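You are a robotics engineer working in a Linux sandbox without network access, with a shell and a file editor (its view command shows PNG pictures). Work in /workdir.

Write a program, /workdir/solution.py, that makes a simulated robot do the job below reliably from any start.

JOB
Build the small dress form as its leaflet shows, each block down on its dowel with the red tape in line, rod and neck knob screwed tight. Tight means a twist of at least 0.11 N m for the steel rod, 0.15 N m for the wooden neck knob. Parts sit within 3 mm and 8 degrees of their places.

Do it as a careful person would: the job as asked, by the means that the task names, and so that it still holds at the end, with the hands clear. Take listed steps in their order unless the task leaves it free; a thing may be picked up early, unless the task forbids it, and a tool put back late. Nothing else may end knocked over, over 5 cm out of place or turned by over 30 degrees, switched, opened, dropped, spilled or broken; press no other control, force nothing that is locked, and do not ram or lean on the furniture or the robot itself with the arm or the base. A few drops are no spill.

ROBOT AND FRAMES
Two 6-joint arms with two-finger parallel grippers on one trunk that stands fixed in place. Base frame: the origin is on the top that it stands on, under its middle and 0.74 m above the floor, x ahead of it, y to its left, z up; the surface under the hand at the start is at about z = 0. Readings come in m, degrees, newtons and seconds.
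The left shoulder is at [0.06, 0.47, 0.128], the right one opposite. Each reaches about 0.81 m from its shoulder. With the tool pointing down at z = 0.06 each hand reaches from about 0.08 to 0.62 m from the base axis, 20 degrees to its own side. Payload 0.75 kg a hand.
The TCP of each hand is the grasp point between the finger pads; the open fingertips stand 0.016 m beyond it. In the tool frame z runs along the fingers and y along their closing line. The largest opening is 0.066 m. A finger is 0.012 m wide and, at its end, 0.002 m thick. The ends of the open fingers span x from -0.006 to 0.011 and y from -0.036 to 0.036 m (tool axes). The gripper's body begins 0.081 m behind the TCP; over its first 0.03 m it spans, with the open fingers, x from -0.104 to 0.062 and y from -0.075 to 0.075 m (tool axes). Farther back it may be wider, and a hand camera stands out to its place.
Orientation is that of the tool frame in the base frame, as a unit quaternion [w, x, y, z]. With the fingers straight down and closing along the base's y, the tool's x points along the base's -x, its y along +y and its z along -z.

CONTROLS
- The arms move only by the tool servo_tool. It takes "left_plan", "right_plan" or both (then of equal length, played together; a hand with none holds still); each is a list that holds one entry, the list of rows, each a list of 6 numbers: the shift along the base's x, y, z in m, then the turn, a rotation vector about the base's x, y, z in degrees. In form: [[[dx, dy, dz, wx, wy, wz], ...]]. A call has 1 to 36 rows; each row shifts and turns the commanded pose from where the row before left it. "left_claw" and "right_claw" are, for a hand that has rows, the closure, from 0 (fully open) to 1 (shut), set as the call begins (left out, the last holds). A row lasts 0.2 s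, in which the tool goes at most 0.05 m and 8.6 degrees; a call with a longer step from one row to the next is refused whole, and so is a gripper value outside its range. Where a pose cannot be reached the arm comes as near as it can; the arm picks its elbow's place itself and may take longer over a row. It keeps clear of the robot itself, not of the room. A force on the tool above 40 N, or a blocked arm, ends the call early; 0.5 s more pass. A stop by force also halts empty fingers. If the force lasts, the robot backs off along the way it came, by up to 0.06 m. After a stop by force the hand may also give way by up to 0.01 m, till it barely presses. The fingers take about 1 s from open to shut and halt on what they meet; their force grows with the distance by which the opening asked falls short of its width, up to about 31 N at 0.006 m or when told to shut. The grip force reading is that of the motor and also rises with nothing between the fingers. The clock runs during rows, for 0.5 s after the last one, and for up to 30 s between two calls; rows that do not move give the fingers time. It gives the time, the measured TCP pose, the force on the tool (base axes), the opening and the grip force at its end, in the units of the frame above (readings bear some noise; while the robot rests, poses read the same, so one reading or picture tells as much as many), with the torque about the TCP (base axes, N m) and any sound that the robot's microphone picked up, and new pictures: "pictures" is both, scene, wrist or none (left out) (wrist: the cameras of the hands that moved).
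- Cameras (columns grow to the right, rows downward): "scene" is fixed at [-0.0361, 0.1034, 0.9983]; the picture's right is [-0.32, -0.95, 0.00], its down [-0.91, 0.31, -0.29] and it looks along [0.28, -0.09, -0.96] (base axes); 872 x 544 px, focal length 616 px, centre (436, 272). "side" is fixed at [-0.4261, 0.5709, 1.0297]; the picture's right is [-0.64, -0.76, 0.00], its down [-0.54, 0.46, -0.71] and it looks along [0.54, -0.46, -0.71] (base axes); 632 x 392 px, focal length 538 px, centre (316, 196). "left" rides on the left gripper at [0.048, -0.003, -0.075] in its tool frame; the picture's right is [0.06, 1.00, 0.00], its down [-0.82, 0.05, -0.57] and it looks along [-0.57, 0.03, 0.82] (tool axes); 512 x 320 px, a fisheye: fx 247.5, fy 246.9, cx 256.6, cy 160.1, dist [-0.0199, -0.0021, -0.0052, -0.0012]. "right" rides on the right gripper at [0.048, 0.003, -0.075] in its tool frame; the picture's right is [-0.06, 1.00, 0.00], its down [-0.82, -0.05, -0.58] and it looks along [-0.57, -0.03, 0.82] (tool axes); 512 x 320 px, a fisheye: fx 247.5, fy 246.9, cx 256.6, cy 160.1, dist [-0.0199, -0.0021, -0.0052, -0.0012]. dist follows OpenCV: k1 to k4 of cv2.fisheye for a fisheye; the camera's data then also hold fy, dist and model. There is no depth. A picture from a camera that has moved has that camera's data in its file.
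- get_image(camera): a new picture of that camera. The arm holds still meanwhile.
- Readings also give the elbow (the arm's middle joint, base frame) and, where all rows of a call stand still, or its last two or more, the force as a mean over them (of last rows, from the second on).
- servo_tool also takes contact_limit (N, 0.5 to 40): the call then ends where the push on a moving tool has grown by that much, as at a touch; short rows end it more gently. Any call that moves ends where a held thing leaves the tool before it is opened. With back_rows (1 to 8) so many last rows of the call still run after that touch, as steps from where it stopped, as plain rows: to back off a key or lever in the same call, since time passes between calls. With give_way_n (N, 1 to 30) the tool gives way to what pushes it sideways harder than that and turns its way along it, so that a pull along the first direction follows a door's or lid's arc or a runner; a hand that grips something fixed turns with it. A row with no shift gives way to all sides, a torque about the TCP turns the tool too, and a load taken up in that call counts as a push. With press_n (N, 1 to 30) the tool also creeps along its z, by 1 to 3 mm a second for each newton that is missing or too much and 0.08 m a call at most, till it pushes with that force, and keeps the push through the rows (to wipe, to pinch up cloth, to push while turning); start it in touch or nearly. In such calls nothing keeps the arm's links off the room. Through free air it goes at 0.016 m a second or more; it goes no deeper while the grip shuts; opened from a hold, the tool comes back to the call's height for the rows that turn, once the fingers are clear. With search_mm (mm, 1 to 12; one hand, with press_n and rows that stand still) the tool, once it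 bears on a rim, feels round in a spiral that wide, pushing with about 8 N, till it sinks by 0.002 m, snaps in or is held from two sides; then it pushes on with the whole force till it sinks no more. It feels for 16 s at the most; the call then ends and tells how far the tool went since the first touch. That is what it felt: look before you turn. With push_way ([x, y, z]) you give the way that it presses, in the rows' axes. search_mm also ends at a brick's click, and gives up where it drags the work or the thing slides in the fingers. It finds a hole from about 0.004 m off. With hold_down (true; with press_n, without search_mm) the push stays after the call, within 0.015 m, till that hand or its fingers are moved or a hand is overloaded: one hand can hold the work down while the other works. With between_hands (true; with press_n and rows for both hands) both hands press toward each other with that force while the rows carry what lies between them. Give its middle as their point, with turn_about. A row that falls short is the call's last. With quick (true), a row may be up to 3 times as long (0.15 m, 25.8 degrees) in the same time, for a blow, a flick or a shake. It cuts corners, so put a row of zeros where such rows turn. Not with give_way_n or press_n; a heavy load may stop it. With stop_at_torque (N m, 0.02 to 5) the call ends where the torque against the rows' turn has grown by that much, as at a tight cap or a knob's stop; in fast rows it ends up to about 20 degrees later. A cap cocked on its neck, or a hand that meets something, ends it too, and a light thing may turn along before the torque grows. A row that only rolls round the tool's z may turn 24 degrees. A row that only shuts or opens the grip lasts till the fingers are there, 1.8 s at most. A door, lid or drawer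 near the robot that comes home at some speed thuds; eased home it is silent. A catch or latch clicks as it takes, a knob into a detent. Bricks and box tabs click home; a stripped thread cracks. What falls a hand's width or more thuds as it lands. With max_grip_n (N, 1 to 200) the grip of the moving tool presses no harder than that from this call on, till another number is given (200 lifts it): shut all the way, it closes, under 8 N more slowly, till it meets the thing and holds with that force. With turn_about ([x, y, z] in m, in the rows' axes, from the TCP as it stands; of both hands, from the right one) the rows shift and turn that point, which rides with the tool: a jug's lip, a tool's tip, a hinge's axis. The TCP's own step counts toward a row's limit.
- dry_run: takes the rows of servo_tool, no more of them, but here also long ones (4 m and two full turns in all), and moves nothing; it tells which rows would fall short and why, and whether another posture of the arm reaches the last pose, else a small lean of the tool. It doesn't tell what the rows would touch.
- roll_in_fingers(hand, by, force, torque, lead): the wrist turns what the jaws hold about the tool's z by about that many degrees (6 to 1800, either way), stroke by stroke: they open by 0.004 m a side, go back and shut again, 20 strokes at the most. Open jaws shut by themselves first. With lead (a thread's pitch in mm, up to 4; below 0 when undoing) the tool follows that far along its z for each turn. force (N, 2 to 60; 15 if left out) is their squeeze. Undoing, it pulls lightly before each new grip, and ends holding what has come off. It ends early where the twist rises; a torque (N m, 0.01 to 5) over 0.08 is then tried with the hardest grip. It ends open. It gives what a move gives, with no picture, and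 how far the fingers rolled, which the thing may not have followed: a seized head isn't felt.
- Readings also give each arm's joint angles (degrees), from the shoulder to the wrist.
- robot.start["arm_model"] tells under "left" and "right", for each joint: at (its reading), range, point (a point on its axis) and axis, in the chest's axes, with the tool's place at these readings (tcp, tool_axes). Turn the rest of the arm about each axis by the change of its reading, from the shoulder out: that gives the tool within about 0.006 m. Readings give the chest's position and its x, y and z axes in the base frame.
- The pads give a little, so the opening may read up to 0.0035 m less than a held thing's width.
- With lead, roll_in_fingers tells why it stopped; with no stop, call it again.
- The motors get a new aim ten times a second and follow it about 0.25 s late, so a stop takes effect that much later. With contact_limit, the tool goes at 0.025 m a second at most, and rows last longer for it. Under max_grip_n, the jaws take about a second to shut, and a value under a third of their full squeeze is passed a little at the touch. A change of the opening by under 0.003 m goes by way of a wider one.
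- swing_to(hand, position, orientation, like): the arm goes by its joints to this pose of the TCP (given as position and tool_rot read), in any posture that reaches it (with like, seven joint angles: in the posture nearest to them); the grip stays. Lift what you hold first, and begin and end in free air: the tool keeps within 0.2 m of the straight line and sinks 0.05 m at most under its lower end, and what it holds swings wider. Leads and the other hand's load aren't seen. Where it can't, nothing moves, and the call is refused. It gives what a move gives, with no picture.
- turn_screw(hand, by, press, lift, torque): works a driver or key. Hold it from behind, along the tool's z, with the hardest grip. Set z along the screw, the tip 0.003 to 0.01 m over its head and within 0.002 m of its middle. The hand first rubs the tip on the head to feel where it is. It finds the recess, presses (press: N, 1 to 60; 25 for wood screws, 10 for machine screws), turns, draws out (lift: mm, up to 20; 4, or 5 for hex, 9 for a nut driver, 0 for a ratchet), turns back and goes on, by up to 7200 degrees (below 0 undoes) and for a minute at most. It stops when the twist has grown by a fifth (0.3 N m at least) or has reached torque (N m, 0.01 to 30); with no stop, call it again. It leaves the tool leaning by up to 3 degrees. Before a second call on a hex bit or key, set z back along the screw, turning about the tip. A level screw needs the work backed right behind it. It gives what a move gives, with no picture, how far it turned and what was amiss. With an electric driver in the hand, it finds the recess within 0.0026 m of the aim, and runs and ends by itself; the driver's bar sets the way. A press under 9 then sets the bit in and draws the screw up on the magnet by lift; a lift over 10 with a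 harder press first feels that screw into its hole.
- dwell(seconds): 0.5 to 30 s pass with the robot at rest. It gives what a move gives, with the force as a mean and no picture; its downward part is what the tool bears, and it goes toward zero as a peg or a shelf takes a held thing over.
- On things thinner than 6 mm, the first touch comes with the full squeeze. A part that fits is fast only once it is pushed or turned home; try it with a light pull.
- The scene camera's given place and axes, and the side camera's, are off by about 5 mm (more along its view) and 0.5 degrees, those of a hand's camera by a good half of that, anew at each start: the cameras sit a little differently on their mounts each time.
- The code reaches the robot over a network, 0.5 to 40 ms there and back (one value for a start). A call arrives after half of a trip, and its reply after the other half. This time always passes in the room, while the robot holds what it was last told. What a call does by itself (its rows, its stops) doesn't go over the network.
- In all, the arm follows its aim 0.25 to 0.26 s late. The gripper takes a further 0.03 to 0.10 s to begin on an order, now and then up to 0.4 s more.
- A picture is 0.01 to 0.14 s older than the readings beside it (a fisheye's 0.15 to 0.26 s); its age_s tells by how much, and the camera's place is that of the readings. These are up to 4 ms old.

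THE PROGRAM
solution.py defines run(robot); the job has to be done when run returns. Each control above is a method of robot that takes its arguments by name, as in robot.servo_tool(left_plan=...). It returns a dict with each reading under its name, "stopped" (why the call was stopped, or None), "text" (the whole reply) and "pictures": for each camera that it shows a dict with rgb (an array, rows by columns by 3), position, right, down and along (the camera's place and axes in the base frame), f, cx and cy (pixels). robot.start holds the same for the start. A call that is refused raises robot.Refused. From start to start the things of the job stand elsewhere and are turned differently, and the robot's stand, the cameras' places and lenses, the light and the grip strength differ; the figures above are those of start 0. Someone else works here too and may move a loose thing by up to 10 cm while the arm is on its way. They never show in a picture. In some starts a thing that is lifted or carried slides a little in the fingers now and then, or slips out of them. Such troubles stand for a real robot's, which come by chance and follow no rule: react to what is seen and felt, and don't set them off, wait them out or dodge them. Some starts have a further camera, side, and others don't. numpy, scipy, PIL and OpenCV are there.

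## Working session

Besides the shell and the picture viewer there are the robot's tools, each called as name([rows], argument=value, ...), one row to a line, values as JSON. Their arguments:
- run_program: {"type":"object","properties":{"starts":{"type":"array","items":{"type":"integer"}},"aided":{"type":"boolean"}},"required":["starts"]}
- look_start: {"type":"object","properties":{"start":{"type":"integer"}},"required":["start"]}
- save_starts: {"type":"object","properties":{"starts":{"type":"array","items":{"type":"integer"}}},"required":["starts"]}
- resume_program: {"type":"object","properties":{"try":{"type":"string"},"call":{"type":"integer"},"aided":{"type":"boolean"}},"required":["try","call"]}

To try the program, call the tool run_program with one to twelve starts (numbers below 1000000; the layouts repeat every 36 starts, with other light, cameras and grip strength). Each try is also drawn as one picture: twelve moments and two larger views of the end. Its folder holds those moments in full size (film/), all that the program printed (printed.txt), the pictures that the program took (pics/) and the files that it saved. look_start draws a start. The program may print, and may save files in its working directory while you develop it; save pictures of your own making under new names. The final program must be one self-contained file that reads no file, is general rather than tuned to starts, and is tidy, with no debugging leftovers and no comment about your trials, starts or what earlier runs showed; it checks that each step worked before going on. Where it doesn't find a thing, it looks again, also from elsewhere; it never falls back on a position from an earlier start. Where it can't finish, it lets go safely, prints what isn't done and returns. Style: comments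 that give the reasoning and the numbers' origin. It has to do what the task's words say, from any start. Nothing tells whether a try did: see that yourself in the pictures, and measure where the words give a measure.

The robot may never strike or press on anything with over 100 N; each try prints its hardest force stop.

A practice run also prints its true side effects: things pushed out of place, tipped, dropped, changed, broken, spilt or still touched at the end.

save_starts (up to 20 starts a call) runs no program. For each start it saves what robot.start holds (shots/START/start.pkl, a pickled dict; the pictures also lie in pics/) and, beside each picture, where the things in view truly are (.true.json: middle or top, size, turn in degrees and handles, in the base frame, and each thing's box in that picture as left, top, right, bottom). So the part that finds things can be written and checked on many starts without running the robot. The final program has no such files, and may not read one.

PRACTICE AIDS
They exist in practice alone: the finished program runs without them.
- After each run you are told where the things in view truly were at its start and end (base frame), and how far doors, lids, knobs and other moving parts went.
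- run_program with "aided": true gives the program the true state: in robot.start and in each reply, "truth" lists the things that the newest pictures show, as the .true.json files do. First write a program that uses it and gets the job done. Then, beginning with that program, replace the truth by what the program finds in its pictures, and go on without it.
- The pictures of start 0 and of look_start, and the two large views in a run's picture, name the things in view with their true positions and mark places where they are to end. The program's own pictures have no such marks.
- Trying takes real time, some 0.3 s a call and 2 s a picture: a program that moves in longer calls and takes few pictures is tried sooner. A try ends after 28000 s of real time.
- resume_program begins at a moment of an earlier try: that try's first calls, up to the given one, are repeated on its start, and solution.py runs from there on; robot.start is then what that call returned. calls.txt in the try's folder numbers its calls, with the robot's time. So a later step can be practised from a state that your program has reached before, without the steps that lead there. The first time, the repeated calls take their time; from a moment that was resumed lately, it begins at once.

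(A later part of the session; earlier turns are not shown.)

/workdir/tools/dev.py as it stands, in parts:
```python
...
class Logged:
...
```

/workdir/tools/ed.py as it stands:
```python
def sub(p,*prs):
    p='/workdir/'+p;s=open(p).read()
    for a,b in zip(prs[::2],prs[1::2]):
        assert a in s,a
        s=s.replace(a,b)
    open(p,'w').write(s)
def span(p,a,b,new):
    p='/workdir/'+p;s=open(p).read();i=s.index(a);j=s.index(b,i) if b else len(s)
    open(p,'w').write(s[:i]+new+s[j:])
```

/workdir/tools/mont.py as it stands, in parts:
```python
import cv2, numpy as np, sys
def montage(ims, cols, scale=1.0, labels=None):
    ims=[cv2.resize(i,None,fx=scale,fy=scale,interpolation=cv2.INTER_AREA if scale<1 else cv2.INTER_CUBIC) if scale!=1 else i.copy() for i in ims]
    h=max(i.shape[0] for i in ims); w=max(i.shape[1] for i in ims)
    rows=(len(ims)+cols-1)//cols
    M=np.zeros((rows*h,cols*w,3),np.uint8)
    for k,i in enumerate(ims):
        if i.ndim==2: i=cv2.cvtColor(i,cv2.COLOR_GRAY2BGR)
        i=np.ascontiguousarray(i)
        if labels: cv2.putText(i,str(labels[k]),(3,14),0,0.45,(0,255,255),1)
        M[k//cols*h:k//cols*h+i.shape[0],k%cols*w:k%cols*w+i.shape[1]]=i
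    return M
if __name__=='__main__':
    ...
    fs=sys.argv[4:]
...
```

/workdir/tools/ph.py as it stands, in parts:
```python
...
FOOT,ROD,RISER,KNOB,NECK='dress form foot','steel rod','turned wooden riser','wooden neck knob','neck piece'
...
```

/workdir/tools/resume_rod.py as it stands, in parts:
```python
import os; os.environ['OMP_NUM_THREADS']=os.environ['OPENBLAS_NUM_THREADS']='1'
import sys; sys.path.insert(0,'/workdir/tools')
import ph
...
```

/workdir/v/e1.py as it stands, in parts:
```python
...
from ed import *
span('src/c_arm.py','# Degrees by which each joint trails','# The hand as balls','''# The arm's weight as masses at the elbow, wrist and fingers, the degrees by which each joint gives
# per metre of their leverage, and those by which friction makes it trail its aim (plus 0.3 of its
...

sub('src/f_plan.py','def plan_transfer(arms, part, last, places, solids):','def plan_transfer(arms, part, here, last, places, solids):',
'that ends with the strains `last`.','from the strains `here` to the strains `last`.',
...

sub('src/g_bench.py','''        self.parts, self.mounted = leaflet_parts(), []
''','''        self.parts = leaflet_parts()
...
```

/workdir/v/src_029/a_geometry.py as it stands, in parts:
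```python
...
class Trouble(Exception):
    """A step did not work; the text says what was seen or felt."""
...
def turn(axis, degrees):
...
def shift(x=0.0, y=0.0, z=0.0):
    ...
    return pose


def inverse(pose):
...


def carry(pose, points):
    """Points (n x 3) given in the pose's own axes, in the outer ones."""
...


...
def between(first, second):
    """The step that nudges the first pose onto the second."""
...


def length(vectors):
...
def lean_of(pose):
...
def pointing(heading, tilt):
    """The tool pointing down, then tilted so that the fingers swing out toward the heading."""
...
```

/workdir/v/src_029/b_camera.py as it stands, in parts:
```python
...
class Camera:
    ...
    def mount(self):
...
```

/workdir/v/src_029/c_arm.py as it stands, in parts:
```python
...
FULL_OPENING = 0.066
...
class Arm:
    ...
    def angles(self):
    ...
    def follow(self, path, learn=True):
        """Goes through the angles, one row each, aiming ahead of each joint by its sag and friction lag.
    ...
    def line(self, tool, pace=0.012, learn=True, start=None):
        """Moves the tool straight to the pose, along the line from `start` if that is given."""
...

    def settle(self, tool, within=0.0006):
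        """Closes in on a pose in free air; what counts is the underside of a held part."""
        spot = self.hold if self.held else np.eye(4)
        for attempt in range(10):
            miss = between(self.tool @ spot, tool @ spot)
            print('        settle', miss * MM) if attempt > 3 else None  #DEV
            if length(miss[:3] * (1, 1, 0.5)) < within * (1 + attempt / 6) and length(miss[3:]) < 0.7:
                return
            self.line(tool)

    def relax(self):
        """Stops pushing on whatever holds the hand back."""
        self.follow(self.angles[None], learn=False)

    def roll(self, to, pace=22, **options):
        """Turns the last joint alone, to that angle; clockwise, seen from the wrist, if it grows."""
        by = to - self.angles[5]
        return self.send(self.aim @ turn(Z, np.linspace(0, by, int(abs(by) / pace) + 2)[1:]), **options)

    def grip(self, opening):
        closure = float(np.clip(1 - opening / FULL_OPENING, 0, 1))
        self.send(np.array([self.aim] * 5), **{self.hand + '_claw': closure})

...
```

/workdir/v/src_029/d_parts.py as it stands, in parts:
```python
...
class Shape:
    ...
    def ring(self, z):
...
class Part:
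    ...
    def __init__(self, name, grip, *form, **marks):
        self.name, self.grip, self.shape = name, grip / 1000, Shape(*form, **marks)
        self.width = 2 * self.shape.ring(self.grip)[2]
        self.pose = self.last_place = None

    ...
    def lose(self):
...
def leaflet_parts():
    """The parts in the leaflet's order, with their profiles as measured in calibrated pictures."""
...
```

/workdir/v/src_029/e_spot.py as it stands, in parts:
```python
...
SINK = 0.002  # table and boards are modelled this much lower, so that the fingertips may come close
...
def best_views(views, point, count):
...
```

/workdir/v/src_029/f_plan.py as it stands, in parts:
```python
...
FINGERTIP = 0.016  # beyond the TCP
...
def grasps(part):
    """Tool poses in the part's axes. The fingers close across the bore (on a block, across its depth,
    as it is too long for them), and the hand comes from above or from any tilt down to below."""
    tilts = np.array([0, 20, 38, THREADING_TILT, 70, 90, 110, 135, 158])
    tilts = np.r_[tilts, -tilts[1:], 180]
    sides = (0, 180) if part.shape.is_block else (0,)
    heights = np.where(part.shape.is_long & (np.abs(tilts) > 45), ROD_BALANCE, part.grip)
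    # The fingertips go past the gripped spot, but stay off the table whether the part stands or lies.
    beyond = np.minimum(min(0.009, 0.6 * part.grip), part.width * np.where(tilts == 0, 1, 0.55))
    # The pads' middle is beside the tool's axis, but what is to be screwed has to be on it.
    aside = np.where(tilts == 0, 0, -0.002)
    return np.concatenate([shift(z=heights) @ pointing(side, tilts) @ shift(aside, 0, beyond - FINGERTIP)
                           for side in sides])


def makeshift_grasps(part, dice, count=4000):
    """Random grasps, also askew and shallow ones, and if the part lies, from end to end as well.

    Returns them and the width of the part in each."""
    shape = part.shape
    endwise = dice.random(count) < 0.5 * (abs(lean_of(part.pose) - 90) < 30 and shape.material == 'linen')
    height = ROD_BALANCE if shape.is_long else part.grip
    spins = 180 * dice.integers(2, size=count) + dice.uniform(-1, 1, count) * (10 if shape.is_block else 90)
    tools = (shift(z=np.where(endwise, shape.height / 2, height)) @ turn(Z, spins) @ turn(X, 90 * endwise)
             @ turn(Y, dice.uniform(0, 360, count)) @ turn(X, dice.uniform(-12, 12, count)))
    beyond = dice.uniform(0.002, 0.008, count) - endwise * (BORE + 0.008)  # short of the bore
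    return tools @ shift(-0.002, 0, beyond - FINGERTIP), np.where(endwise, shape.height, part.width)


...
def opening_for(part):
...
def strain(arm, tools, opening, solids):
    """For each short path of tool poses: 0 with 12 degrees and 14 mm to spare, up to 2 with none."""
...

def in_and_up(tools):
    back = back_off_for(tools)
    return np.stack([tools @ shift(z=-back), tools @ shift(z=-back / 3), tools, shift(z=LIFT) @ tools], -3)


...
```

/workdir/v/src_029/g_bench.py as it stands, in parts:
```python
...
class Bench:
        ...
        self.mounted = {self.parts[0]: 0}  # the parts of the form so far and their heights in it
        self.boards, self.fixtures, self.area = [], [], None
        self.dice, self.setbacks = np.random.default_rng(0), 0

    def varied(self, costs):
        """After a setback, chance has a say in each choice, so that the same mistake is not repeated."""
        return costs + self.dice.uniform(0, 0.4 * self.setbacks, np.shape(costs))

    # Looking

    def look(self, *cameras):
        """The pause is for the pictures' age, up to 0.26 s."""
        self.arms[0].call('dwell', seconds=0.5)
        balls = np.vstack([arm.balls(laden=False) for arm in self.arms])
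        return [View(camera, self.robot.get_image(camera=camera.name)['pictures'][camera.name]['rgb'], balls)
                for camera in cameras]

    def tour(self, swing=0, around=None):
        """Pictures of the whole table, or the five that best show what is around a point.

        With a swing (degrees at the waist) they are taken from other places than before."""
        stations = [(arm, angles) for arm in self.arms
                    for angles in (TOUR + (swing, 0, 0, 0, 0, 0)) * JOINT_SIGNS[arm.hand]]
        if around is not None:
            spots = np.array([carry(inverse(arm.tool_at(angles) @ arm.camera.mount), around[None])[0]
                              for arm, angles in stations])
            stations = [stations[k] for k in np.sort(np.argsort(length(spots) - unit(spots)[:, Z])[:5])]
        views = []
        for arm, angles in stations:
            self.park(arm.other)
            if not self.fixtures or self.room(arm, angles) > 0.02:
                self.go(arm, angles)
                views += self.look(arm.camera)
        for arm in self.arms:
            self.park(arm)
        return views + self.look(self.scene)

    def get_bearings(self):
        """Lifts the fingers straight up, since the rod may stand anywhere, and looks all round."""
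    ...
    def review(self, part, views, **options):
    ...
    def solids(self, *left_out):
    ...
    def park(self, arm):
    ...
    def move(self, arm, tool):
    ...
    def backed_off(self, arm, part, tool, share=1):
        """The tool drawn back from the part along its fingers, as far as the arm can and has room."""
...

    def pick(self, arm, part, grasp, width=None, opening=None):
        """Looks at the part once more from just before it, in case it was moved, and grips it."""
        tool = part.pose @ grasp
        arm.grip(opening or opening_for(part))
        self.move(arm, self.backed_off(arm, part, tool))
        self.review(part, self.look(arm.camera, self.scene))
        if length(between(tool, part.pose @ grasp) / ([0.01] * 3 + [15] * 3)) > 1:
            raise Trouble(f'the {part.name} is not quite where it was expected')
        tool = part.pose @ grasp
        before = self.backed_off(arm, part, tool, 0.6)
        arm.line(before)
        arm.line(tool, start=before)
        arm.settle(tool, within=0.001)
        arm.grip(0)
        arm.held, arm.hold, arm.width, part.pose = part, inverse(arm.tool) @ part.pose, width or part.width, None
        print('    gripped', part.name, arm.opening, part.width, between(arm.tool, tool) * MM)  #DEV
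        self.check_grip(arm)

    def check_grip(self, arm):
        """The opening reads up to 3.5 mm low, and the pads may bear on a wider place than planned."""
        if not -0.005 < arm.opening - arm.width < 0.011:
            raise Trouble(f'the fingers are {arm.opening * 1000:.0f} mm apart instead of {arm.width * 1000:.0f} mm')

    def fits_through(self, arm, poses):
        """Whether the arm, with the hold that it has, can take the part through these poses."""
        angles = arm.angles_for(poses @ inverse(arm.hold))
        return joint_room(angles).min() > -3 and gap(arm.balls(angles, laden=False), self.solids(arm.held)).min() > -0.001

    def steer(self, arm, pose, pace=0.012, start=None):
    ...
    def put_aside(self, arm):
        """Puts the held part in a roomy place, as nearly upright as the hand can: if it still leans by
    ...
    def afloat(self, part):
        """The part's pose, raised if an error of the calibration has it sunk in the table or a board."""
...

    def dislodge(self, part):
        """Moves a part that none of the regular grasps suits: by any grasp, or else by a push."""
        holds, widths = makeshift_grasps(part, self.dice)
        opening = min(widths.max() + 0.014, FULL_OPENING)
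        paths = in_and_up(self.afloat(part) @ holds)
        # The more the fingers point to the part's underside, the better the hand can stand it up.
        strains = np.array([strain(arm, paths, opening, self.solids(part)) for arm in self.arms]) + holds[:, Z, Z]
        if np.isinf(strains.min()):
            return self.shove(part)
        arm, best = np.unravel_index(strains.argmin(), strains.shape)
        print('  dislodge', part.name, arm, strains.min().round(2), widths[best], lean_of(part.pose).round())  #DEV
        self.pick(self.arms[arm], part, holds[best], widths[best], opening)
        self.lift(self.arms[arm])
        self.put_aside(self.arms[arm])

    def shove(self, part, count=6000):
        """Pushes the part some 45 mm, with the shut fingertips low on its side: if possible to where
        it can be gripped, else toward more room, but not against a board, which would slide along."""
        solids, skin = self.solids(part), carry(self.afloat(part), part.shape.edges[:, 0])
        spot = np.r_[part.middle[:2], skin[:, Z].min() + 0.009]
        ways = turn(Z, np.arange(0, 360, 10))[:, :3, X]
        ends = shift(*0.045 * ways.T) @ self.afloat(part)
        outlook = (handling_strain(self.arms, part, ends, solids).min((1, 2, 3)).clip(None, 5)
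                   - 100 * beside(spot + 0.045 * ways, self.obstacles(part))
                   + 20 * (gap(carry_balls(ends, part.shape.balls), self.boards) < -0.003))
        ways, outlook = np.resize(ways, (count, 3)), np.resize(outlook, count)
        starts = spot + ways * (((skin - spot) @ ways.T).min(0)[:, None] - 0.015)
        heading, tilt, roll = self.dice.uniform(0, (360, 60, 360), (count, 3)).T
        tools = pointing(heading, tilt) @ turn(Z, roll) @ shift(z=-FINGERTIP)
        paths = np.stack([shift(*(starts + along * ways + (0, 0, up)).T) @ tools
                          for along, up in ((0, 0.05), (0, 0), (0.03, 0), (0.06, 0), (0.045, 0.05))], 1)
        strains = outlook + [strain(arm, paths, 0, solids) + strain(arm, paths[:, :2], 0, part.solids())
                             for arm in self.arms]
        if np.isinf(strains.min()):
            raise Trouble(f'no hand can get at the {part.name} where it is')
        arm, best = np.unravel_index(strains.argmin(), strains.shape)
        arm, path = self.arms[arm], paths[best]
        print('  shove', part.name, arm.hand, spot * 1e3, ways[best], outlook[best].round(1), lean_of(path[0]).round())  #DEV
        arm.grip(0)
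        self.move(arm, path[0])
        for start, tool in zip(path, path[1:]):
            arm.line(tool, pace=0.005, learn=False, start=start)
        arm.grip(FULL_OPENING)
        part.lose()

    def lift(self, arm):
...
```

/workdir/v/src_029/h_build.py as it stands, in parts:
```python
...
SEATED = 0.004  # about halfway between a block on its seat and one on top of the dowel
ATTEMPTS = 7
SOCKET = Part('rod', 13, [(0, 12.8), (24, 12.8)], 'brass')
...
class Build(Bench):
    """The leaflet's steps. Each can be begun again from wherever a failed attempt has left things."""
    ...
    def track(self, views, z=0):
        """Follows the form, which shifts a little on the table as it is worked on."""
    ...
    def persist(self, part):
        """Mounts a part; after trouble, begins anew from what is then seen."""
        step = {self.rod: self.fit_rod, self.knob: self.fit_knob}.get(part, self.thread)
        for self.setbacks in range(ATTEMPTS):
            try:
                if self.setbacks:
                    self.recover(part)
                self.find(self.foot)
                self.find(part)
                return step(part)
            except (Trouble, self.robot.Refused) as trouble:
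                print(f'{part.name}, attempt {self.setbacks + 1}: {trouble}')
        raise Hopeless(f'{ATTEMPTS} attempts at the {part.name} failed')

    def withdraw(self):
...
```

```bash
cd /workdir && cat tools/ed.py && cat > /tmp/e.py <<'E'
import sys; sys.path.insert(0,'/workdir/tools')
from ed import *
span('src/c_arm.py','    def settle(self','    def roll(self','''    def settle(self, tool, within=0.0006):
        """Closes in on a pose in free air; what counts is the underside of a held part.

        A free hand is within 5 mm after four tries, and its friction reads as 15 N at most."""
        spot, bias = self.hold if self.held else np.eye(4), self.bias
        for attempt in range(10):
            miss = between(self.tool @ spot, tool @ spot)
            print('        settle', miss * MM, self.force) if attempt > 3 or length(self.force) > 9 else None  #DEV
            if length(miss[:3] * (1, 1, 0.5)) < within * (1 + attempt / 6) and length(miss[3:]) < 0.7:
                return
            if (attempt > 3 and length(miss[:3]) > 0.0055) or (attempt and length(self.force) > 18):
                self.bias = bias
                self.relax()
                raise Trouble(f'something is in the way of the {self.hand} hand')
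            self.line(tool)

    def relax(self):
        """Stops pushing on whatever holds the hand back; if the robot ends that early, it has done the same."""
        with contextlib.suppress(Trouble):
            self.follow(self.angles[None], learn=False)

''')
span('src/g_bench.py','    def varied(self','    # Looking','''    def varied(self, costs):
        """After a setback, chance has a say in each choice, so that the same mistake is not repeated."""
        return costs + self.dice.uniform(0, min(0.3 * self.setbacks, 0.9), np.shape(costs))

''')
span('src/g_bench.py','    def pick(self','    def check_grip(self','''    def pick(self, arm, part, grasp, width=None, opening=None):
        """Looks at the part once more from just before it, in case it was moved, and grips it.

        If the fingers do not meet what they should, they leave it as it is."""
        tool, opening, arm.width = part.pose @ grasp, opening or opening_for(part), width or part.width
        arm.grip(opening)
        self.move(arm, self.backed_off(arm, part, tool))
        self.review(part, self.look(arm.camera, self.scene))
        if length(between(tool, part.pose @ grasp) / ([0.01] * 3 + [15] * 3)) > 1:
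            raise Trouble(f'the {part.name} is not quite where it was expected')
        tool = part.pose @ grasp
        before = self.backed_off(arm, part, tool, 0.6)
        arm.line(before)
        try:
            arm.line(tool, start=before)
            arm.settle(tool, within=0.001)
            arm.grip(0)
            print('    gripped', part.name, arm.opening, arm.width, between(arm.tool, tool) * MM)  #DEV
            self.check_grip(arm)
        except Trouble:
            arm.grip(opening)
            arm.line(before)
            self.park(arm)
            part.lose()
            raise
        arm.held, arm.hold, part.pose = part, inverse(arm.tool) @ part.pose, None

''')
span('src/g_bench.py','    def dislodge(self','    def shove(self','''    def dislodge(self, part):
        """Moves a part that none of the regular grasps suits: by any grasp, or else by a push."""
        holds, widths = makeshift_grasps(part, self.dice)
        paths = in_and_up(self.afloat(part) @ holds)
        hands = list(itertools.product(self.arms, np.minimum(widths.max() + (0.014, 0.026), FULL_OPENING)))
        # The more the fingers point to the part's underside, the better the hand can stand it up.
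        strains = holds[:, Z, Z] + [strain(arm, paths, opening, self.solids(part))
                                    + straddling_strain(part.shape, holds, opening) for arm, opening in hands]
        if np.isinf(strains.min()):
            return self.shove(part)
        hand, best = np.unravel_index(strains.argmin(), strains.shape)
        arm, opening = hands[hand]
        print('  dislodge', part.name, arm.hand, strains.min().round(2), widths[best], opening, straddling_strain(part.shape, holds[best], opening), lean_of(part.pose).round())  #DEV
        self.pick(arm, part, holds[best], widths[best], opening)
        self.lift(arm)
        self.put_aside(arm)

''')
sub('src/f_plan.py','''def in_and_up(tools):''','''def straddling_strain(shape, holds, opening):
    """For each hold: 0 if the open fingers slide in with 8 mm to spare on either side, up to 3 with 2 mm."""
    x, y, z = np.moveaxis(carry(inverse(holds), shape.edges[::3, 0]), -1, 0)
    passed = (z < FINGERTIP + 0.003) & (np.abs(x - 0.003) < 0.008 + 0.25 * (FINGERTIP - z))
    ease = (opening / 2 - np.abs(y * passed).max(-1) - 0.002) / 0.006
    return np.where(ease > 0, 3 * (1 - ease.clip(0, 1)) ** 2, np.inf)


def in_and_up(tools):''')
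sub('src/h_build.py','ATTEMPTS = 7','ATTEMPTS = 15  # for each part',
'''        for arm in self.arms:
            self.park(arm)
        if self.foot.pose is not None:''','''        for arm in self.arms:
            self.park(arm)
            arm.grip(FULL_OPENING)  # shut fingers would hide the middle of the picture
        if self.foot.pose is not None:''',
'''            except (Trouble, self.robot.Refused) as trouble:
                print(f'{part.name}, attempt''','''            except (Trouble, self.robot.Refused, np.linalg.LinAlgError) as trouble:
                print(f'{part.name}, attempt''')
E
python3 /tmp/e.py && diff -r src v/src_029 | head -150; cat src/a_geometry.py | sed -n 1,110p; nproc
```

```text
def sub(p,*prs):
    p='/workdir/'+p;s=open(p).read()
    for a,b in zip(prs[::2],prs[1::2]):
        assert a in s,a
        s=s.replace(a,b)
    open(p,'w').write(s)
def span(p,a,b,new):
    p='/workdir/'+p;s=open(p).read();i=s.index(a);j=s.index(b,i) if b else len(s)
    open(p,'w').write(s[:i]+new+s[j:])
diff -r src/c_arm.py v/src_029/c_arm.py
197,200c197,198
<         """Closes in on a pose in free air; what counts is the underside of a held part.
< 
<         A free hand is within 5 mm after four tries, and its friction reads as 15 N at most."""
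<         spot, bias = self.hold if self.held else np.eye(4), self.bias
---
>         """Closes in on a pose in free air; what counts is the underside of a held part."""
>         spot = self.hold if self.held else np.eye(4)
203c201
<             print('        settle', miss * MM, self.force) if attempt > 3 or length(self.force) > 9 else None  #DEV
---
>             print('        settle', miss * MM) if attempt > 3 else None  #DEV
206,209d203
<             if (attempt > 3 and length(miss[:3]) > 0.0055) or (attempt and length(self.force) > 18):
<                 self.bias = bias
<                 self.relax()
<                 raise Trouble(f'something is in the way of the {self.hand} hand')
213,215c207,208
<         """Stops pushing on whatever holds the hand back; if the robot ends that early, it has done the same."""
<         with contextlib.suppress(Trouble):
<             self.follow(self.angles[None], learn=False)
---
>         """Stops pushing on whatever holds the hand back."""
>         self.follow(self.angles[None], learn=False)
diff -r src/f_plan.py v/src_029/f_plan.py
76,83d75
< def straddling_strain(shape, holds, opening):
<     """For each hold: 0 if the open fingers slide in with 8 mm to spare on either side, up to 3 with 2 mm."""
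<     x, y, z = np.moveaxis(carry(inverse(holds), shape.edges[::3, 0]), -1, 0)
<     passed = (z < FINGERTIP + 0.003) & (np.abs(x - 0.003) < 0.008 + 0.25 * (FINGERTIP - z))
<     ease = (opening / 2 - np.abs(y * passed).max(-1) - 0.002) / 0.006
<     return np.where(ease > 0, 3 * (1 - ease.clip(0, 1)) ** 2, np.inf)
< 
< 
diff -r src/g_bench.py v/src_029/g_bench.py
34c34
<         return costs + self.dice.uniform(0, min(0.3 * self.setbacks, 0.9), np.shape(costs))
---
>         return costs + self.dice.uniform(0, 0.4 * self.setbacks, np.shape(costs))
244,248c244,246
<         """Looks at the part once more from just before it, in case it was moved, and grips it.
< 
<         If the fingers do not meet what they should, they leave it as it is."""
<         tool, opening, arm.width = part.pose @ grasp, opening or opening_for(part), width or part.width
<         arm.grip(opening)
---
>         """Looks at the part once more from just before it, in case it was moved, and grips it."""
>         tool = part.pose @ grasp
>         arm.grip(opening or opening_for(part))
256,268c254,259
<         try:
<             arm.line(tool, start=before)
<             arm.settle(tool, within=0.001)
<             arm.grip(0)
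<             print('    gripped', part.name, arm.opening, arm.width, between(arm.tool, tool) * MM)  #DEV
<             self.check_grip(arm)
<         except Trouble:
<             arm.grip(opening)
<             arm.line(before)
<             self.park(arm)
<             part.lose()
<             raise
<         arm.held, arm.hold, part.pose = part, inverse(arm.tool) @ part.pose, None
---
>         arm.line(tool, start=before)
>         arm.settle(tool, within=0.001)
>         arm.grip(0)
>         arm.held, arm.hold, arm.width, part.pose = part, inverse(arm.tool) @ part.pose, width or part.width, None
>         print('    gripped', part.name, arm.opening, part.width, between(arm.tool, tool) * MM)  #DEV
>         self.check_grip(arm)
354a346
>         opening = min(widths.max() + 0.014, FULL_OPENING)
356d347
<         hands = list(itertools.product(self.arms, np.minimum(widths.max() + (0.014, 0.026), FULL_OPENING)))
358,359c349
<         strains = holds[:, Z, Z] + [strain(arm, paths, opening, self.solids(part))
<                                     + straddling_strain(part.shape, holds, opening) for arm, opening in hands]
---
>         strains = np.array([strain(arm, paths, opening, self.solids(part)) for arm in self.arms]) + holds[:, Z, Z]
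362,367c352,356
<         hand, best = np.unravel_index(strains.argmin(), strains.shape)
<         arm, opening = hands[hand]
<         print('  dislodge', part.name, arm.hand, strains.min().round(2), widths[best], opening, straddling_strain(part.shape, holds[best], opening), lean_of(part.pose).round())  #DEV
<         self.pick(arm, part, holds[best], widths[best], opening)
<         self.lift(arm)
<         self.put_aside(arm)
---
>         arm, best = np.unravel_index(strains.argmin(), strains.shape)
>         print('  dislodge', part.name, arm, strains.min().round(2), widths[best], lean_of(part.pose).round())  #DEV
>         self.pick(self.arms[arm], part, holds[best], widths[best], opening)
>         self.lift(self.arms[arm])
>         self.put_aside(self.arms[arm])
diff -r src/h_build.py v/src_029/h_build.py
11c11
< ATTEMPTS = 15  # for each part
---
> ATTEMPTS = 7
458d457
<             arm.grip(FULL_OPENING)  # shut fingers would hide the middle of the picture
488c487
<             except (Trouble, self.robot.Refused, np.linalg.LinAlgError) as trouble:
---
>             except (Trouble, self.robot.Refused) as trouble:
"""Builds the small dress form: rod into the foot, riser, five blocks, neck piece, neck knob.

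The motors' readings are some degrees off, while a bore has to meet the rod within 2 mm. So the
robot first calibrates its arms and cameras from its own pictures. It then finds each part by
fitting the part's outline to several pictures at once, and plans each grasp and path against a
model of what it has found. Each step is looked at afterwards and done again if it did not work.

Lengths are in m, angles in degrees. A pose is a 4 x 4 matrix; most functions take stacks of them.
"""
import contextlib
import copy
import itertools

import cv2
import numpy as np
from scipy.linalg import block_diag
from scipy.sparse import coo_matrix
from scipy.sparse.csgraph import connected_components
from scipy.spatial.transform import Rotation

X, Y, Z = 0, 1, 2


class Trouble(Exception):
    """A step did not work; the text says what was seen or felt."""


class Hopeless(Exception):
    """Trying again would not help."""


# ---------------------------------------------------------------------------------- geometry

def turn(axis, degrees):
    angle = np.radians(degrees)
    pose = np.tile(np.eye(4), np.shape(angle) + (1, 1))
    i, j = (axis + 1) % 3, (axis + 2) % 3
    pose[..., i, i] = pose[..., j, j] = np.cos(angle)
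    pose[..., j, i] = np.sin(angle)
    pose[..., i, j] = -np.sin(angle)
    return pose


def shift(x=0.0, y=0.0, z=0.0):
    by = np.stack(np.broadcast_arrays(x, y, z), -1)
    pose = np.tile(np.eye(4), by.shape[:-1] + (1, 1))
    pose[..., :3, 3] = by
    return pose


def inverse(pose):
    return np.linalg.inv(pose)


def carry(pose, points):
    """Points (n x 3) given in the pose's own axes, in the outer ones."""
    return points @ np.swapaxes(pose[..., :3, :3], -1, -2) + pose[..., None, :3, 3]


def nudge(pose, step):
    """The pose after a shift and a turn about its own origin, both in the outer axes."""
    step = np.asarray(step, float)
    out = shift(*(pose[:3, 3] + step[..., :3]).T)
    out[..., :3, :3] = Rotation.from_rotvec(step[..., 3:], degrees=True).as_matrix() @ pose[:3, :3]
    return out


def between(first, second):
    """The step that nudges the first pose onto the second."""
    spin = second[..., :3, :3] @ np.swapaxes(first[..., :3, :3], -1, -2)
    return np.concatenate([second[..., :3, 3] - first[..., :3, 3],
                           Rotation.from_matrix(spin).as_rotvec(degrees=True)], -1)


def length(vectors):
    return np.sqrt(np.einsum('...i,...i->...', vectors, vectors))


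def unit(vectors):
    return vectors / (length(vectors)[..., None] + 1e-12)


def crosser(vectors):
    """The matrices that take the cross product with these vectors from the left."""
    return np.cross(np.eye(3), vectors[..., None, :])


def yaw_of(pose):
    return np.degrees(np.arctan2(pose[..., 1, 0], pose[..., 0, 0]))


def lean_of(pose):
    return np.degrees(np.arccos(np.clip(pose[..., 2, 2], -1, 1)))


def wrapped(degrees):
    return (degrees + 180) % 360 - 180


# -------------------------------------------------------------------------------- kinematics

# Link lengths and joint ranges as robot.start["arm_model"] gives them, without its fixed third
# joint. The left arm counts its three rolling joints the other way round.
UPPER_ARM = np.array([0.05955, 0.0, 0.3])
FOREARM, WRIST_TO_TCP = 0.3, 0.19974
JOINT_AXES = (Z, Y, Y, Z, Y, Z)
JOINT_SIGNS = {'left': np.array([-1, 1, 1, -1, 1, -1]), 'right': np.ones(6)}
# A few degrees inside the ranges, and away from the straight elbow (11 degrees) and the straight
# wrist (0), where the robot's own solver could swing into another posture.
JOINT_LOW = np.array([-170, -90, 23, -165, 14, -168])
2
```

```bash
cd /workdir && cat > tools/resume_form.py <<'E'
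import os; os.environ['OMP_NUM_THREADS']=os.environ['OPENBLAS_NUM_THREADS']='1'
import sys; sys.path.insert(0,'/workdir/tools')
import ph
from ph import *
UPTO=7
class B2(Build):
    first=True
    def survey(s,views,area):
        if s.first:
            s.first=False;T=s.robot.T
            s.foot.pose=shift(*T[FOOT]['centre'][:2],-SINK);s.yaw=T['hip block']['yaw'] if 'hip block' in T else T['bust block']['yaw']
            for p in s.parts[1:UPTO]: s.mount(p)
            s.track(best_views(views,s.foot.middle,9),.1)
        Build.survey(s,views,area)
def run(robot):
    try:
        r=robot.servo_tool(left_plan=[[[0,0,.02,0,0,0]]*4])
        pics={c:robot.get_image(camera=c)['pictures'][c] for c in('left','right','scene')}
        robot.start.update({k:v for k,v in r.items() if k.startswith(('left_','right_'))});robot.start['pictures']=pics
        B=B2(ph.Logged(robot,1500));B.get_bearings()
        for p in B.parts: print(p.name,None if p.pose is None else (p.middle*1e3,ph.lean_of(p.pose),B.versus(p,p.pose)))
        B.persist(B.parts[UPTO]);B.withdraw()
    except Exception:
        import traceback;traceback.print_exc(file=sys.stdout)
E
cat > /tmp/t.py <<'E'
import sys; sys.path.insert(0,'/workdir/tools')
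from ph import *
P=leaflet_parts();dice=np.random.default_rng(0)
for p in P[1:]:
  for lean in (0,90):
    p.pose=turn(X,lean)
    h,w=makeshift_grasps(p,dice)
    o=[]
    for op in np.minimum(w.max() + (0.014, 0.026), FULL_OPENING):
        t=time.time();s=straddling_strain(p.shape,h,op)
        o+=[f'open {op*1e3:.0f}:'+' '.join(f'w{x*1e3:.0f} ok {np.isfinite(s[w==x]).mean():.2f} min {s[w==x].min():.2f}' for x in np.unique(w))+f' {time.time()-t:.2f}s']
    print(p.name,lean,len(p.shape.edges),o)
E
python3 /tmp/t.py
```

```text
rod 0 1980 ['open 24:w10 ok 0.70 min 0.07 0.11s', 'open 36:w10 ok 0.79 min 0.00 0.06s']
rod 90 1980 ['open 24:w10 ok 0.71 min 0.07 0.05s', 'open 36:w10 ok 0.80 min 0.00 0.05s']
riser 0 504 ['open 52:w38 ok 1.00 min 0.00 0.01s', 'open 64:w38 ok 1.00 min 0.00 0.01s']
riser 90 504 ['open 52:w38 ok 1.00 min 0.00 0.01s', 'open 64:w38 ok 1.00 min 0.00 0.01s']
hip block 0 1304 ['open 66:w56 ok 0.95 min 1.01 0.03s', 'open 66:w56 ok 0.95 min 1.01 0.03s']
hip block 90 1304 ['open 66:w38 ok 1.00 min 0.00 w56 ok 0.96 min 0.92 0.03s', 'open 66:w38 ok 1.00 min 0.00 w56 ok 0.96 min 0.92 0.03s']
high hip block 0 844 ['open 62:w48 ok 0.85 min 0.17 0.02s', 'open 66:w48 ok 0.97 min 0.00 0.02s']
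high hip block 90 844 ['open 62:w32 ok 1.00 min 0.00 w48 ok 0.84 min 0.17 0.02s', 'open 66:w32 ok 1.00 min 0.00 w48 ok 0.96 min 0.00 0.02s']
waist block 0 930 ['open 57:w43 ok 0.98 min 0.12 0.02s', 'open 66:w43 ok 1.00 min 0.00 0.02s']
waist block 90 930 ['open 57:w35 ok 0.92 min 0.00 w43 ok 0.99 min 0.12 0.02s', 'open 66:w35 ok 1.00 min 0.00 w43 ok 1.00 min 0.00 0.02s']
bust block 0 1114 ['open 66:w55 ok 0.67 min 2.17 0.02s', 'open 66:w55 ok 0.67 min 2.17 0.03s']
bust block 90 1114 ['open 66:w45 ok 0.92 min 0.00 w55 ok 0.67 min 2.15 0.03s', 'open 66:w45 ok 0.92 min 0.00 w55 ok 0.67 min 2.15 0.03s']
shoulder block 0 1122 ['open 52:w38 ok 0.54 min 0.19 0.03s', 'open 64:w38 ok 0.98 min 0.00 0.03s']
shoulder block 90 1122 ['open 52:w38 ok 0.55 min 0.15 w38 ok 0.90 min 0.08 0.03s', 'open 64:w38 ok 0.99 min 0.00 w38 ok 1.00 min 0.00 0.03s']
neck piece 0 220 ['open 41:w27 ok 1.00 min 0.03 0.01s', 'open 53:w27 ok 1.00 min 0.00 0.00s']
neck piece 90 220 ['open 41:w18 ok 1.00 min 0.00 w27 ok 1.00 min 0.03 0.01s', 'open 53:w18 ok 1.00 min 0.00 w27 ok 1.00 min 0.00 0.01s']
neck knob 0 340 ['open 42:w28 ok 1.00 min 0.03 0.01s', 'open 54:w28 ok 1.00 min 0.00 0.01s']
neck knob 90 340 ['open 42:w28 ok 1.00 min 0.03 0.01s', 'open 54:w28 ok 1.00 min 0.00 0.01s']
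```

```bash
cd /workdir && cat > /tmp/e.py <<'E'
import sys; sys.path.insert(0,'/workdir/tools')
from ed import *
sub('src/d_parts.py','''        self.width = 2 * self.shape.ring(self.grip)[2]
''','''        self.width, self.bulge = self.shape.ring(self.grip)[2:] * (2, 1)  # the bulge is the middle's y there
''')
sub('src/f_plan.py','''    return np.concatenate([shift(z=heights) @ pointing(side, tilts) @ shift(aside, 0, beyond - FINGERTIP)
                           for side in sides])''','''    return np.concatenate([shift(0, part.bulge, heights) @ pointing(side, tilts) @ shift(aside, 0, beyond - FINGERTIP)
                           for side in sides])''',
'''    tools = (shift(z=np.where(endwise, shape.height / 2, height)) @ turn(Z, spins) @ turn(X, 90 * endwise)''',
'''    tools = (shift(0, part.bulge, np.where(endwise, shape.height / 2, height)) @ turn(Z, spins) @ turn(X, 90 * endwise)''')
E
python3 /tmp/e.py; grep -n "def pointing" -A6 src/a_geometry.py; grep -h "gripped bust" runs/023*/out.txt | head -12; grep -h "hold bust" runs/023*/out.txt | head -12; python3 /tmp/t.py | grep -E "bust|^hip"; cp tools/resume_form.py solution.py
```

```text
147:def pointing(heading, tilt):
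148-    """The tool pointing down, then tilted so that the fingers swing out toward the heading."""
149-    return turn(Z, heading) @ turn(Y, 180 - np.asarray(tilt))
150-
151-
    gripped bust block 0.0532 0.055266666666666665 [-0.8 -0.5 -0.6 -0.  -0.1 -0.1]
    gripped bust block 0.053 0.055266666666666665 [ 0.9 -0.7  0.6 -0.2 -0.  -0. ]
    gripped bust block 0.0531 0.055266666666666665 [-0.6 -0.4  0.2 -0.2 -0.1  0. ]
    gripped bust block 0.0529 0.055266666666666665 [ 0.1 -0.1 -0.5  0.   0.1  0.3]
    gripped bust block 0.0529 0.055266666666666665 [-0.2 -0.4  0.2  0.1  0.2  0. ]
    gripped bust block 0.0531 0.055266666666666665 [ 0.1 -0.1 -0.2  0.2  0.1 -0.2]
    gripped bust block 0.0528 0.055266666666666665 [-0.1 -0.  -0.3  0.1  0.   0. ]
    gripped bust block 0.0531 0.055266666666666665 [ 0.1 -0.1 -0.4  0.   0.1  0. ]
    gripped bust block 0.0528 0.055266666666666665 [-0.5 -0.6  0.8 -0.1  0.1 -0.3]
    gripped bust block 0.053 0.055266666666666665 [ 0.3 -0.5  1.9 -0.1  0.   0. ]
    gripped bust block 0.053 0.055266666666666665 [ 0.4 -0.5  0.7 -0.2  0.1 -0.2]
    gripped bust block 0.0531 0.055266666666666665 [ 0.9  0.7 -0.4  0.2  0.2  0.1]
      hold bust block 3 [-1.1 -1.5 -0.2 -0.3  0.8 -2.5] vs truth [-0.9  1.5 -1.3] yaw 1 tilt 0/0
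      hold bust block 4 [-1.3 -0.7  0.2 -0.9  1.  -1.6] vs truth [-1.1  1.8 -1.5] yaw 3 tilt 1/0
      hold bust block 3 [-1.5  2.  -1.4  0.2  0.2 -4.1] vs truth [-3.2  2.7 -2.2] yaw 1 tilt 0/0
      hold bust block 4 [-0.5  1.3 -0.   0.  -0.2 -2.7] vs truth [-2.2  2.7 -1.6] yaw 1 tilt 0/0
      hold bust block 3 [ 1.6  2.7 -0.5  0.   0.9 -5.4] vs truth [-1.3  2.6 -1.4] yaw 1 tilt 1/1
      hold bust block 4 [-0.1  1.5  0.3  0.3  0.4 -3.4] vs truth [-2.2  2.2 -0.9] yaw 2 tilt 0/0
      hold bust block 3 [-1.  -0.1 -4.5  0.1 -0.1  2.7] vs truth [ 1.5  2.6 -4.5] yaw 1 tilt 1/1
      hold bust block 3 [-0.7 -0.5  0.2  0.5 -0.1  5. ] vs truth [1.7 1.5 0.3] yaw 0 tilt 1/1
      hold bust block 3 [-0.9 -0.3 -1.2  0.5 -0.4  3.4] vs truth [ 1.1  2.3 -1.4] yaw 1 tilt 1/1
      hold bust block 3 [-1.6 -0.9 -1.   0.3  0.   0.9] vs truth [ 0.6  2.2 -1.4] yaw -1 tilt 0/1
      hold bust block 3 [-3.9  2.3 -1.5 -0.4  0.3 -2.6] vs truth [-2.   2.3 -1.7] yaw 0 tilt 1/0
      hold bust block 3 [-4.8  4.  -1.7 -0.   0.1 -4.7] vs truth [-2.8  3.4 -2.5] yaw 1 tilt 0/1
hip block 0 1304 ['open 66:w56 ok 0.99 min 0.77 0.03s', 'open 66:w56 ok 0.99 min 0.77 0.03s']
hip block 90 1304 ['open 66:w38 ok 1.00 min 0.00 w56 ok 0.99 min 0.78 0.03s', 'open 66:w38 ok 1.00 min 0.00 w56 ok 0.99 min 0.78 0.03s']
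bust block 0 1114 ['open 66:w55 ok 1.00 min 0.59 0.03s', 'open 66:w55 ok 1.00 min 0.59 0.03s']
bust block 90 1114 ['open 66:w45 ok 0.93 min 0.00 w55 ok 1.00 min 0.60 0.03s', 'open 66:w45 ok 0.93 min 0.00 w55 ok 1.00 min 0.60 0.03s']
```

resume_program(try="029_start109", call=604, aided=true)

```text
start 109: the program ran to its end; ended at 1848 s after 413 calls; force stops 0; side effects: none; picture: runs/031_start109/film.png
truly, at the start (base frame, m): dress form foot middle [0.263, 0.015, 0.017], turned 130.0 degrees; turned wooden riser middle [0.354, -0.325, 0.016], turned 138.0 degrees; hip block middle [0.376, 0.195, 0.035], turned -84.0 degrees; high hip block middle [0.25, 0.368, 0.032], turned 174.0 degrees; waist block middle [0.199, 0.249, 0.034], turned 89.0 degrees; bust block middle [0.372, 0.396, 0.034], turned 92.0 degrees; shoulder block middle [0.289, 0.193, 0.031], turned -87.0 degrees; neck piece middle [0.383, -0.19, 0.021], turned -73.0 degrees; steel rod middle [0.36, -0.265, 0.149], turned 90.0 degrees; wooden neck knob middle [0.274, -0.294, 0.027], turned 95.0 degrees; dress form leaflet middle [0.528, 0.007, 0.133], turned -90.0 degrees; stem board middle [0.29, -0.215, 0.012], turned -90.0 degrees; block board middle [0.29, 0.255, 0.006], turned -90.0 degrees; folded brown shorts middle [0.482, 0.331, 0.627], turned -91.0 degrees; folded teal shorts middle [0.485, 0.328, 0.643], turned -89.0 degrees; thread stand base middle [0.425, 0.005, 0.638], turned -90.0 degrees
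truly, at the end (base frame, m): dress form foot middle [0.189, -0.065, 0.017], turned 123.0 degrees; hip block middle [0.191, -0.066, 0.102], turned -121.0 degrees; high hip block middle [0.191, -0.066, 0.137], turned -121.0 degrees; waist block middle [0.189, -0.065, 0.171], turned -120.0 degrees; bust block middle [0.186, -0.064, 0.211], turned -121.0 degrees; shoulder block middle [0.188, -0.065, 0.248], turned -120.0 degrees; neck piece middle [0.383, -0.19, 0.021], turned -73.0 degrees; steel rod middle [0.189, -0.065, 0.159], turned -109.0 degrees; wooden neck knob middle [0.274, -0.294, 0.027], turned 95.0 degrees; folded brown shorts middle [0.482, 0.331, 0.627], turned -91.0 degrees; folded teal shorts middle [0.485, 0.328, 0.643], turned -89.0 degrees; folded blue t-shirt middle [0.505, -0.316, 0.63], turned -91.0 degrees; folded yellow t-shirt middle [0.495, -0.32, 0.651], turned -89.0 degrees; green t-shirt middle [0.533, 0.354, 0.029], its own corners (two of the hem, then the upper outer ends) [[0.553, 0.402, 0.002], [0.547, 0.336, 0.001], [0.553, 0.268, 0.001], [0.495, 0.419, 0.001]], the middle of its top edge [0.518, 0.299, 0.022], 20% lying open; orange t-shirt middle [0.543, -0.344, 0.029], its own corners (two of the hem, then the upper outer ends) [[0.523, -0.392, 0.002], [0.529, -0.326, 0.001], [0.523, -0.258, 0.001], [0.581, -0.409, 0.001]], the middle of its top edge [0.558, -0.289, 0.022], 20% lying open; purple shorts middle [0.365, 0.634, 0.022], its own corners (two of the hem, then the upper outer ends) [[0.342, 0.578, 0.002], [0.347, 0.687, 0.001], [0.37, 0.681, 0.015], [0.392, 0.673, 0.001]], the middle of its top edge [0.349, 0.72, 0.024], 29% lying open
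```

```bash
cd /workdir; cut -c1-220 runs/031_start109/out.txt | grep -v -E "register|steer" | tail -120
```

```text
      track 0.57 [-2.5 -1.1  1.8  0.   0.   0.2]
      refit shoulder block 0.57 [ 0.1  0.1 -0.2  0.2 -0.1  0.1]
      refit neck piece 0.63 [-0.   0.1 -0.   0.6  0.2  0. ]
      refit neck knob 0.49 [-0.3  0.9 -0.6  7.6  3.3  0.2]
foot (array([186.5, -66.1,  16.8]), np.float64(0.0), 'vs truth [0. 0. 0.] yaw 0 tilt 0/0')
rod (array([186.5, -66.1, 158.8]), np.float64(0.0), 'vs truth [0. 0. 0.] yaw -0 tilt 0/0')
riser (array([186.5, -66.1,  61.8]), np.float64(0.0), 'vs truth [-1.  0. -1.] yaw 0 tilt 0/0')
hip block (array([186.5, -66.1,  96.8]), np.float64(0.0), 'vs truth [-2.  1. -1.] yaw 0 tilt 0/0')
high hip block (array([186.5, -66.1, 131.8]), np.float64(0.0), 'vs truth [-2.  1. -1.] yaw 0 tilt 0/0')
waist block (array([186.5, -66.1, 165.3]), np.float64(0.0), 'vs truth [ 0.   0.  -1.5] yaw 0 tilt 0/0')
bust block (array([186.5, -66.1, 205.3]), np.float64(0.0), 'vs truth [ 3.  -2.  -1.5] yaw 0 tilt 0/0')
shoulder block (array([331.4, 102.6,  18.4]), np.float64(101.39700826149384), 'vs truth [-0.2 -1.3 -3.4] yaw -0 tilt 101/102')
neck piece (array([ 377.7, -192.5,   17.9]), np.float64(0.0), 'vs truth [-2.9 -1.4 -2.9] yaw 0 tilt 0/0')
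neck knob (array([ 268. , -295. ,   24.2]), np.float64(0.0), 'vs truth [-3.5  0.1 -2.6] yaw -0 tilt 0/0')
  dislodge shoulder block left -0.11 0.038 0.064 0.0 101.0
      refit shoulder block 0.64 [ 0.6 -0.3 -0.1  0.2 -1.5 -0.6]
    gripped shoulder block 0.037 0.038 [-0.7  0.3  1.4  0.   0.2 -0.1]
    aside shoulder block 20 [117.3  91.4   9.2]
      own shoulder block 0.8 [-0.6  3.6  1.5  9.8  3.1  2.5]
      refit shoulder block 0.39 [  4.6  -4.4 -10.1   3.7  -5.2  -9.9]
  fetch shoulder block left 70.0 [122.   85.2  -0.9] 23.0 None
      refit shoulder block 0.3 [-0.8 -1.9 -0.  -7.8 -1.8  3. ]
shoulder block, attempt 1: the shoulder block is not where it was expected
      refit foot 0.89 [ 1.1 -7.5 -0.  -0.   0.   0. ]
      on form shoulder block 0.29 [-0.3  7.9 -4.2 -0.7 -0.9  1.2]
      refit neck piece 0.5 [ 1.6 -2.1 -2.8  0.  -0.   0. ]
      refit neck knob 0.42 [ 0.1  1.3  0.6  0.  -0.   0. ]
      refit shoulder block 0.66 [ 0.  -0.1  0.  -0.3 -0.1  0. ]
      refit neck piece 0.55 [ 2.6 -3.3 -3.9  0.   0.  -0. ]
      refit neck knob 0.43 [-0.   0.3  0.3 -0.   0.  -0. ]
  fetch shoulder block left 55.0 [120.9  91.9  -0. ] 0.0 None
      refit shoulder block 0.58 [ 0.2 -0.8 -1.5  0.   0.   0. ]
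    gripped shoulder block 0.0417 0.037725 [ 1.  -0.  -0.9  0.3 -0.3  0.1]
   [147] servo_tool: stopped in row 14 (left hand): the held thing left the tool; the commanded pose is now the measured one ['heard: thud', 'stopped in row 14 (left hand): the held thing left the tool; the commanded pos
shoulder block, attempt 2: the left arm stopped: stopped in row 14 (left hand): the held thing left the tool; the commanded pose is now the measured one
    aside shoulder block 0 [264. 228.  12.]
      refit foot 0.88 [-0.1  0.1 -0.   0.   0.   0. ]
      on form shoulder block 0.17 [ 5.9 -1.4  2.  -4.6 -7.2 35.9]
      refit neck piece 0.47 [ 0.2 -0.6  0.8 -0.   0.   0. ]
      refit neck knob 0.37 [-0.   0.1  0.4  0.   0.   0. ]
      refit neck piece 0.47 [-0.   0.   0.1 -0.  -0.   0. ]
      refit neck knob 0.39 [-0.   1.6  0.8  0.   0.   0. ]
      refit neck piece 0.61 [-4.1  5.6  5.2  0.  -0.   0. ]
      refit neck knob 0.54 [-0.1 -3.4 -2.5 -0.  -0.  -0. ]
      refit shoulder block 0.64 [ 0.1 -0.1  0.1 -0.5 -0.2  0. ]
      refit neck piece 0.61 [-0.1  0.1  0.2  0.   0.   0. ]
      refit neck knob 0.54 [ 0.  -0.1 -0.1  0.   0.   0. ]
  dislodge shoulder block left -0.17 0.037725 0.063725 0.0 0.0
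      refit shoulder block 0.73 [ 0.1 -0.7 -0.8  0.  -0.   0.3]
    gripped shoulder block 0.039 0.037725 [ 0.5 -1.  -0.5 -0.3 -0.1 -0.4]
   [271] servo_tool: stopped in row 4 (left hand): the held thing left the tool; the commanded pose is now the measured one ['stopped in row 4 (left hand): the held thing left the tool; the commanded pose is now the meas
shoulder block, attempt 3: the left arm stopped: stopped in row 4 (left hand): the held thing left the tool; the commanded pose is now the measured one
      refit foot 0.87 [-0.  -0.1 -0.   0.  -0.   0. ]
      on form shoulder block 0.26 [  4.    1.1  -2.   -1.1  -3.3 -11.7]
      refit neck piece 0.51 [ 0.6  0.4 -0.4  0.   0.   0. ]
      refit neck knob 0.47 [ 0.4  0.4 -0.2  0.   0.   0. ]
      refit shoulder block 0.6 [ 0.1 -0.   0.2 -0.4 -0.4 -0. ]
      refit neck piece 0.51 [ 0. -0. -0. -0. -0. -0.]
      refit neck knob 0.47 [ 0.  0. -0.  0.  0. -0.]
  dislodge shoulder block right 0.62 0.037725 0.063725 0.0 0.0
      refit shoulder block 0.73 [-0.6  0.5  1.1  0.   0.   0.4]
   [315] servo_tool: stopped in row 5 (right hand): the held thing left the tool; the commanded pose is now the measured one ['stopped in row 5 (right hand): the held thing left the tool; the commanded pose is now the me
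shoulder block, attempt 4: the right arm stopped: stopped in row 5 (right hand): the held thing left the tool; the commanded pose is now the measured one
      refit foot 0.89 [ 0.1 -0.1 -0.   0.   0.   0. ]
      on form shoulder block 0.2 [-1.6 -4.8 10.3 -0.1  2.6 42. ]
      refit neck piece 0.51 [-0.4 -0.2  0.4 -0.   0.  -0. ]
      refit neck knob 0.47 [-0.3 -0.2  0.7  0.   0.  -0. ]
      refit shoulder block 0.63 [ 0.2 -0.  -0.  -0.2 -0.5 -0. ]
      refit neck piece 0.51 [-0.  -0.   0.1 -0.  -0.  -0. ]
      refit neck knob 0.47 [-0.   0.   0.1 -0.  -0.   0. ]
  fetch shoulder block left 55.0 [108.1  22.6   0.2] 0.0 None
      refit shoulder block 0.57 [ 0.5 -0.3 -2.   0.   0.  -1. ]
    gripped shoulder block 0.0426 0.037725 [ 0.2  0.8  0.3  0.1 -0.  -0.1]
      own shoulder block 0.72 [ 0.4 -1.1 -1.2 -0.5  0.9  0.3]
      hold shoulder block 3 [ 0.1 -5.9  0.3  0.4 -0.5 -0.3] vs truth [ 1.3 -1.1 -2.5] yaw -0 tilt 0/1
      own shoulder block 0.71 [-0.3  6.1 -0.3 -0.7  0.  -0.8]
      hold shoulder block 3 [ 0.8 -5.6  0.6  0.7 -0.3  0.9] vs truth [ 2.8 -1.  -2. ] yaw -0 tilt 0/2
      own shoulder block 0.7 [-1.   4.6 -0.3 -2.4  0.4 -0.9]
      hold shoulder block 4 [ 1.3 -4.8  0.3  1.9 -1.5  0.6] vs truth [ 1.3 -0.2 -1.8] yaw -1 tilt 1/1
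      above 0.2 seat 0.228 [  2.1   9.4 257. ] q6 76.0 [0.2, -0.1, 3.3] [0.05, 0.06, -0.02] 0.0417 true [-1.  0.] z 0.229 yaw -120.0 tilt 1 rod -109.0 foot 123.0 0
      yaw 0.64 0.6 [-1, -1, 0, -1, 0]
```

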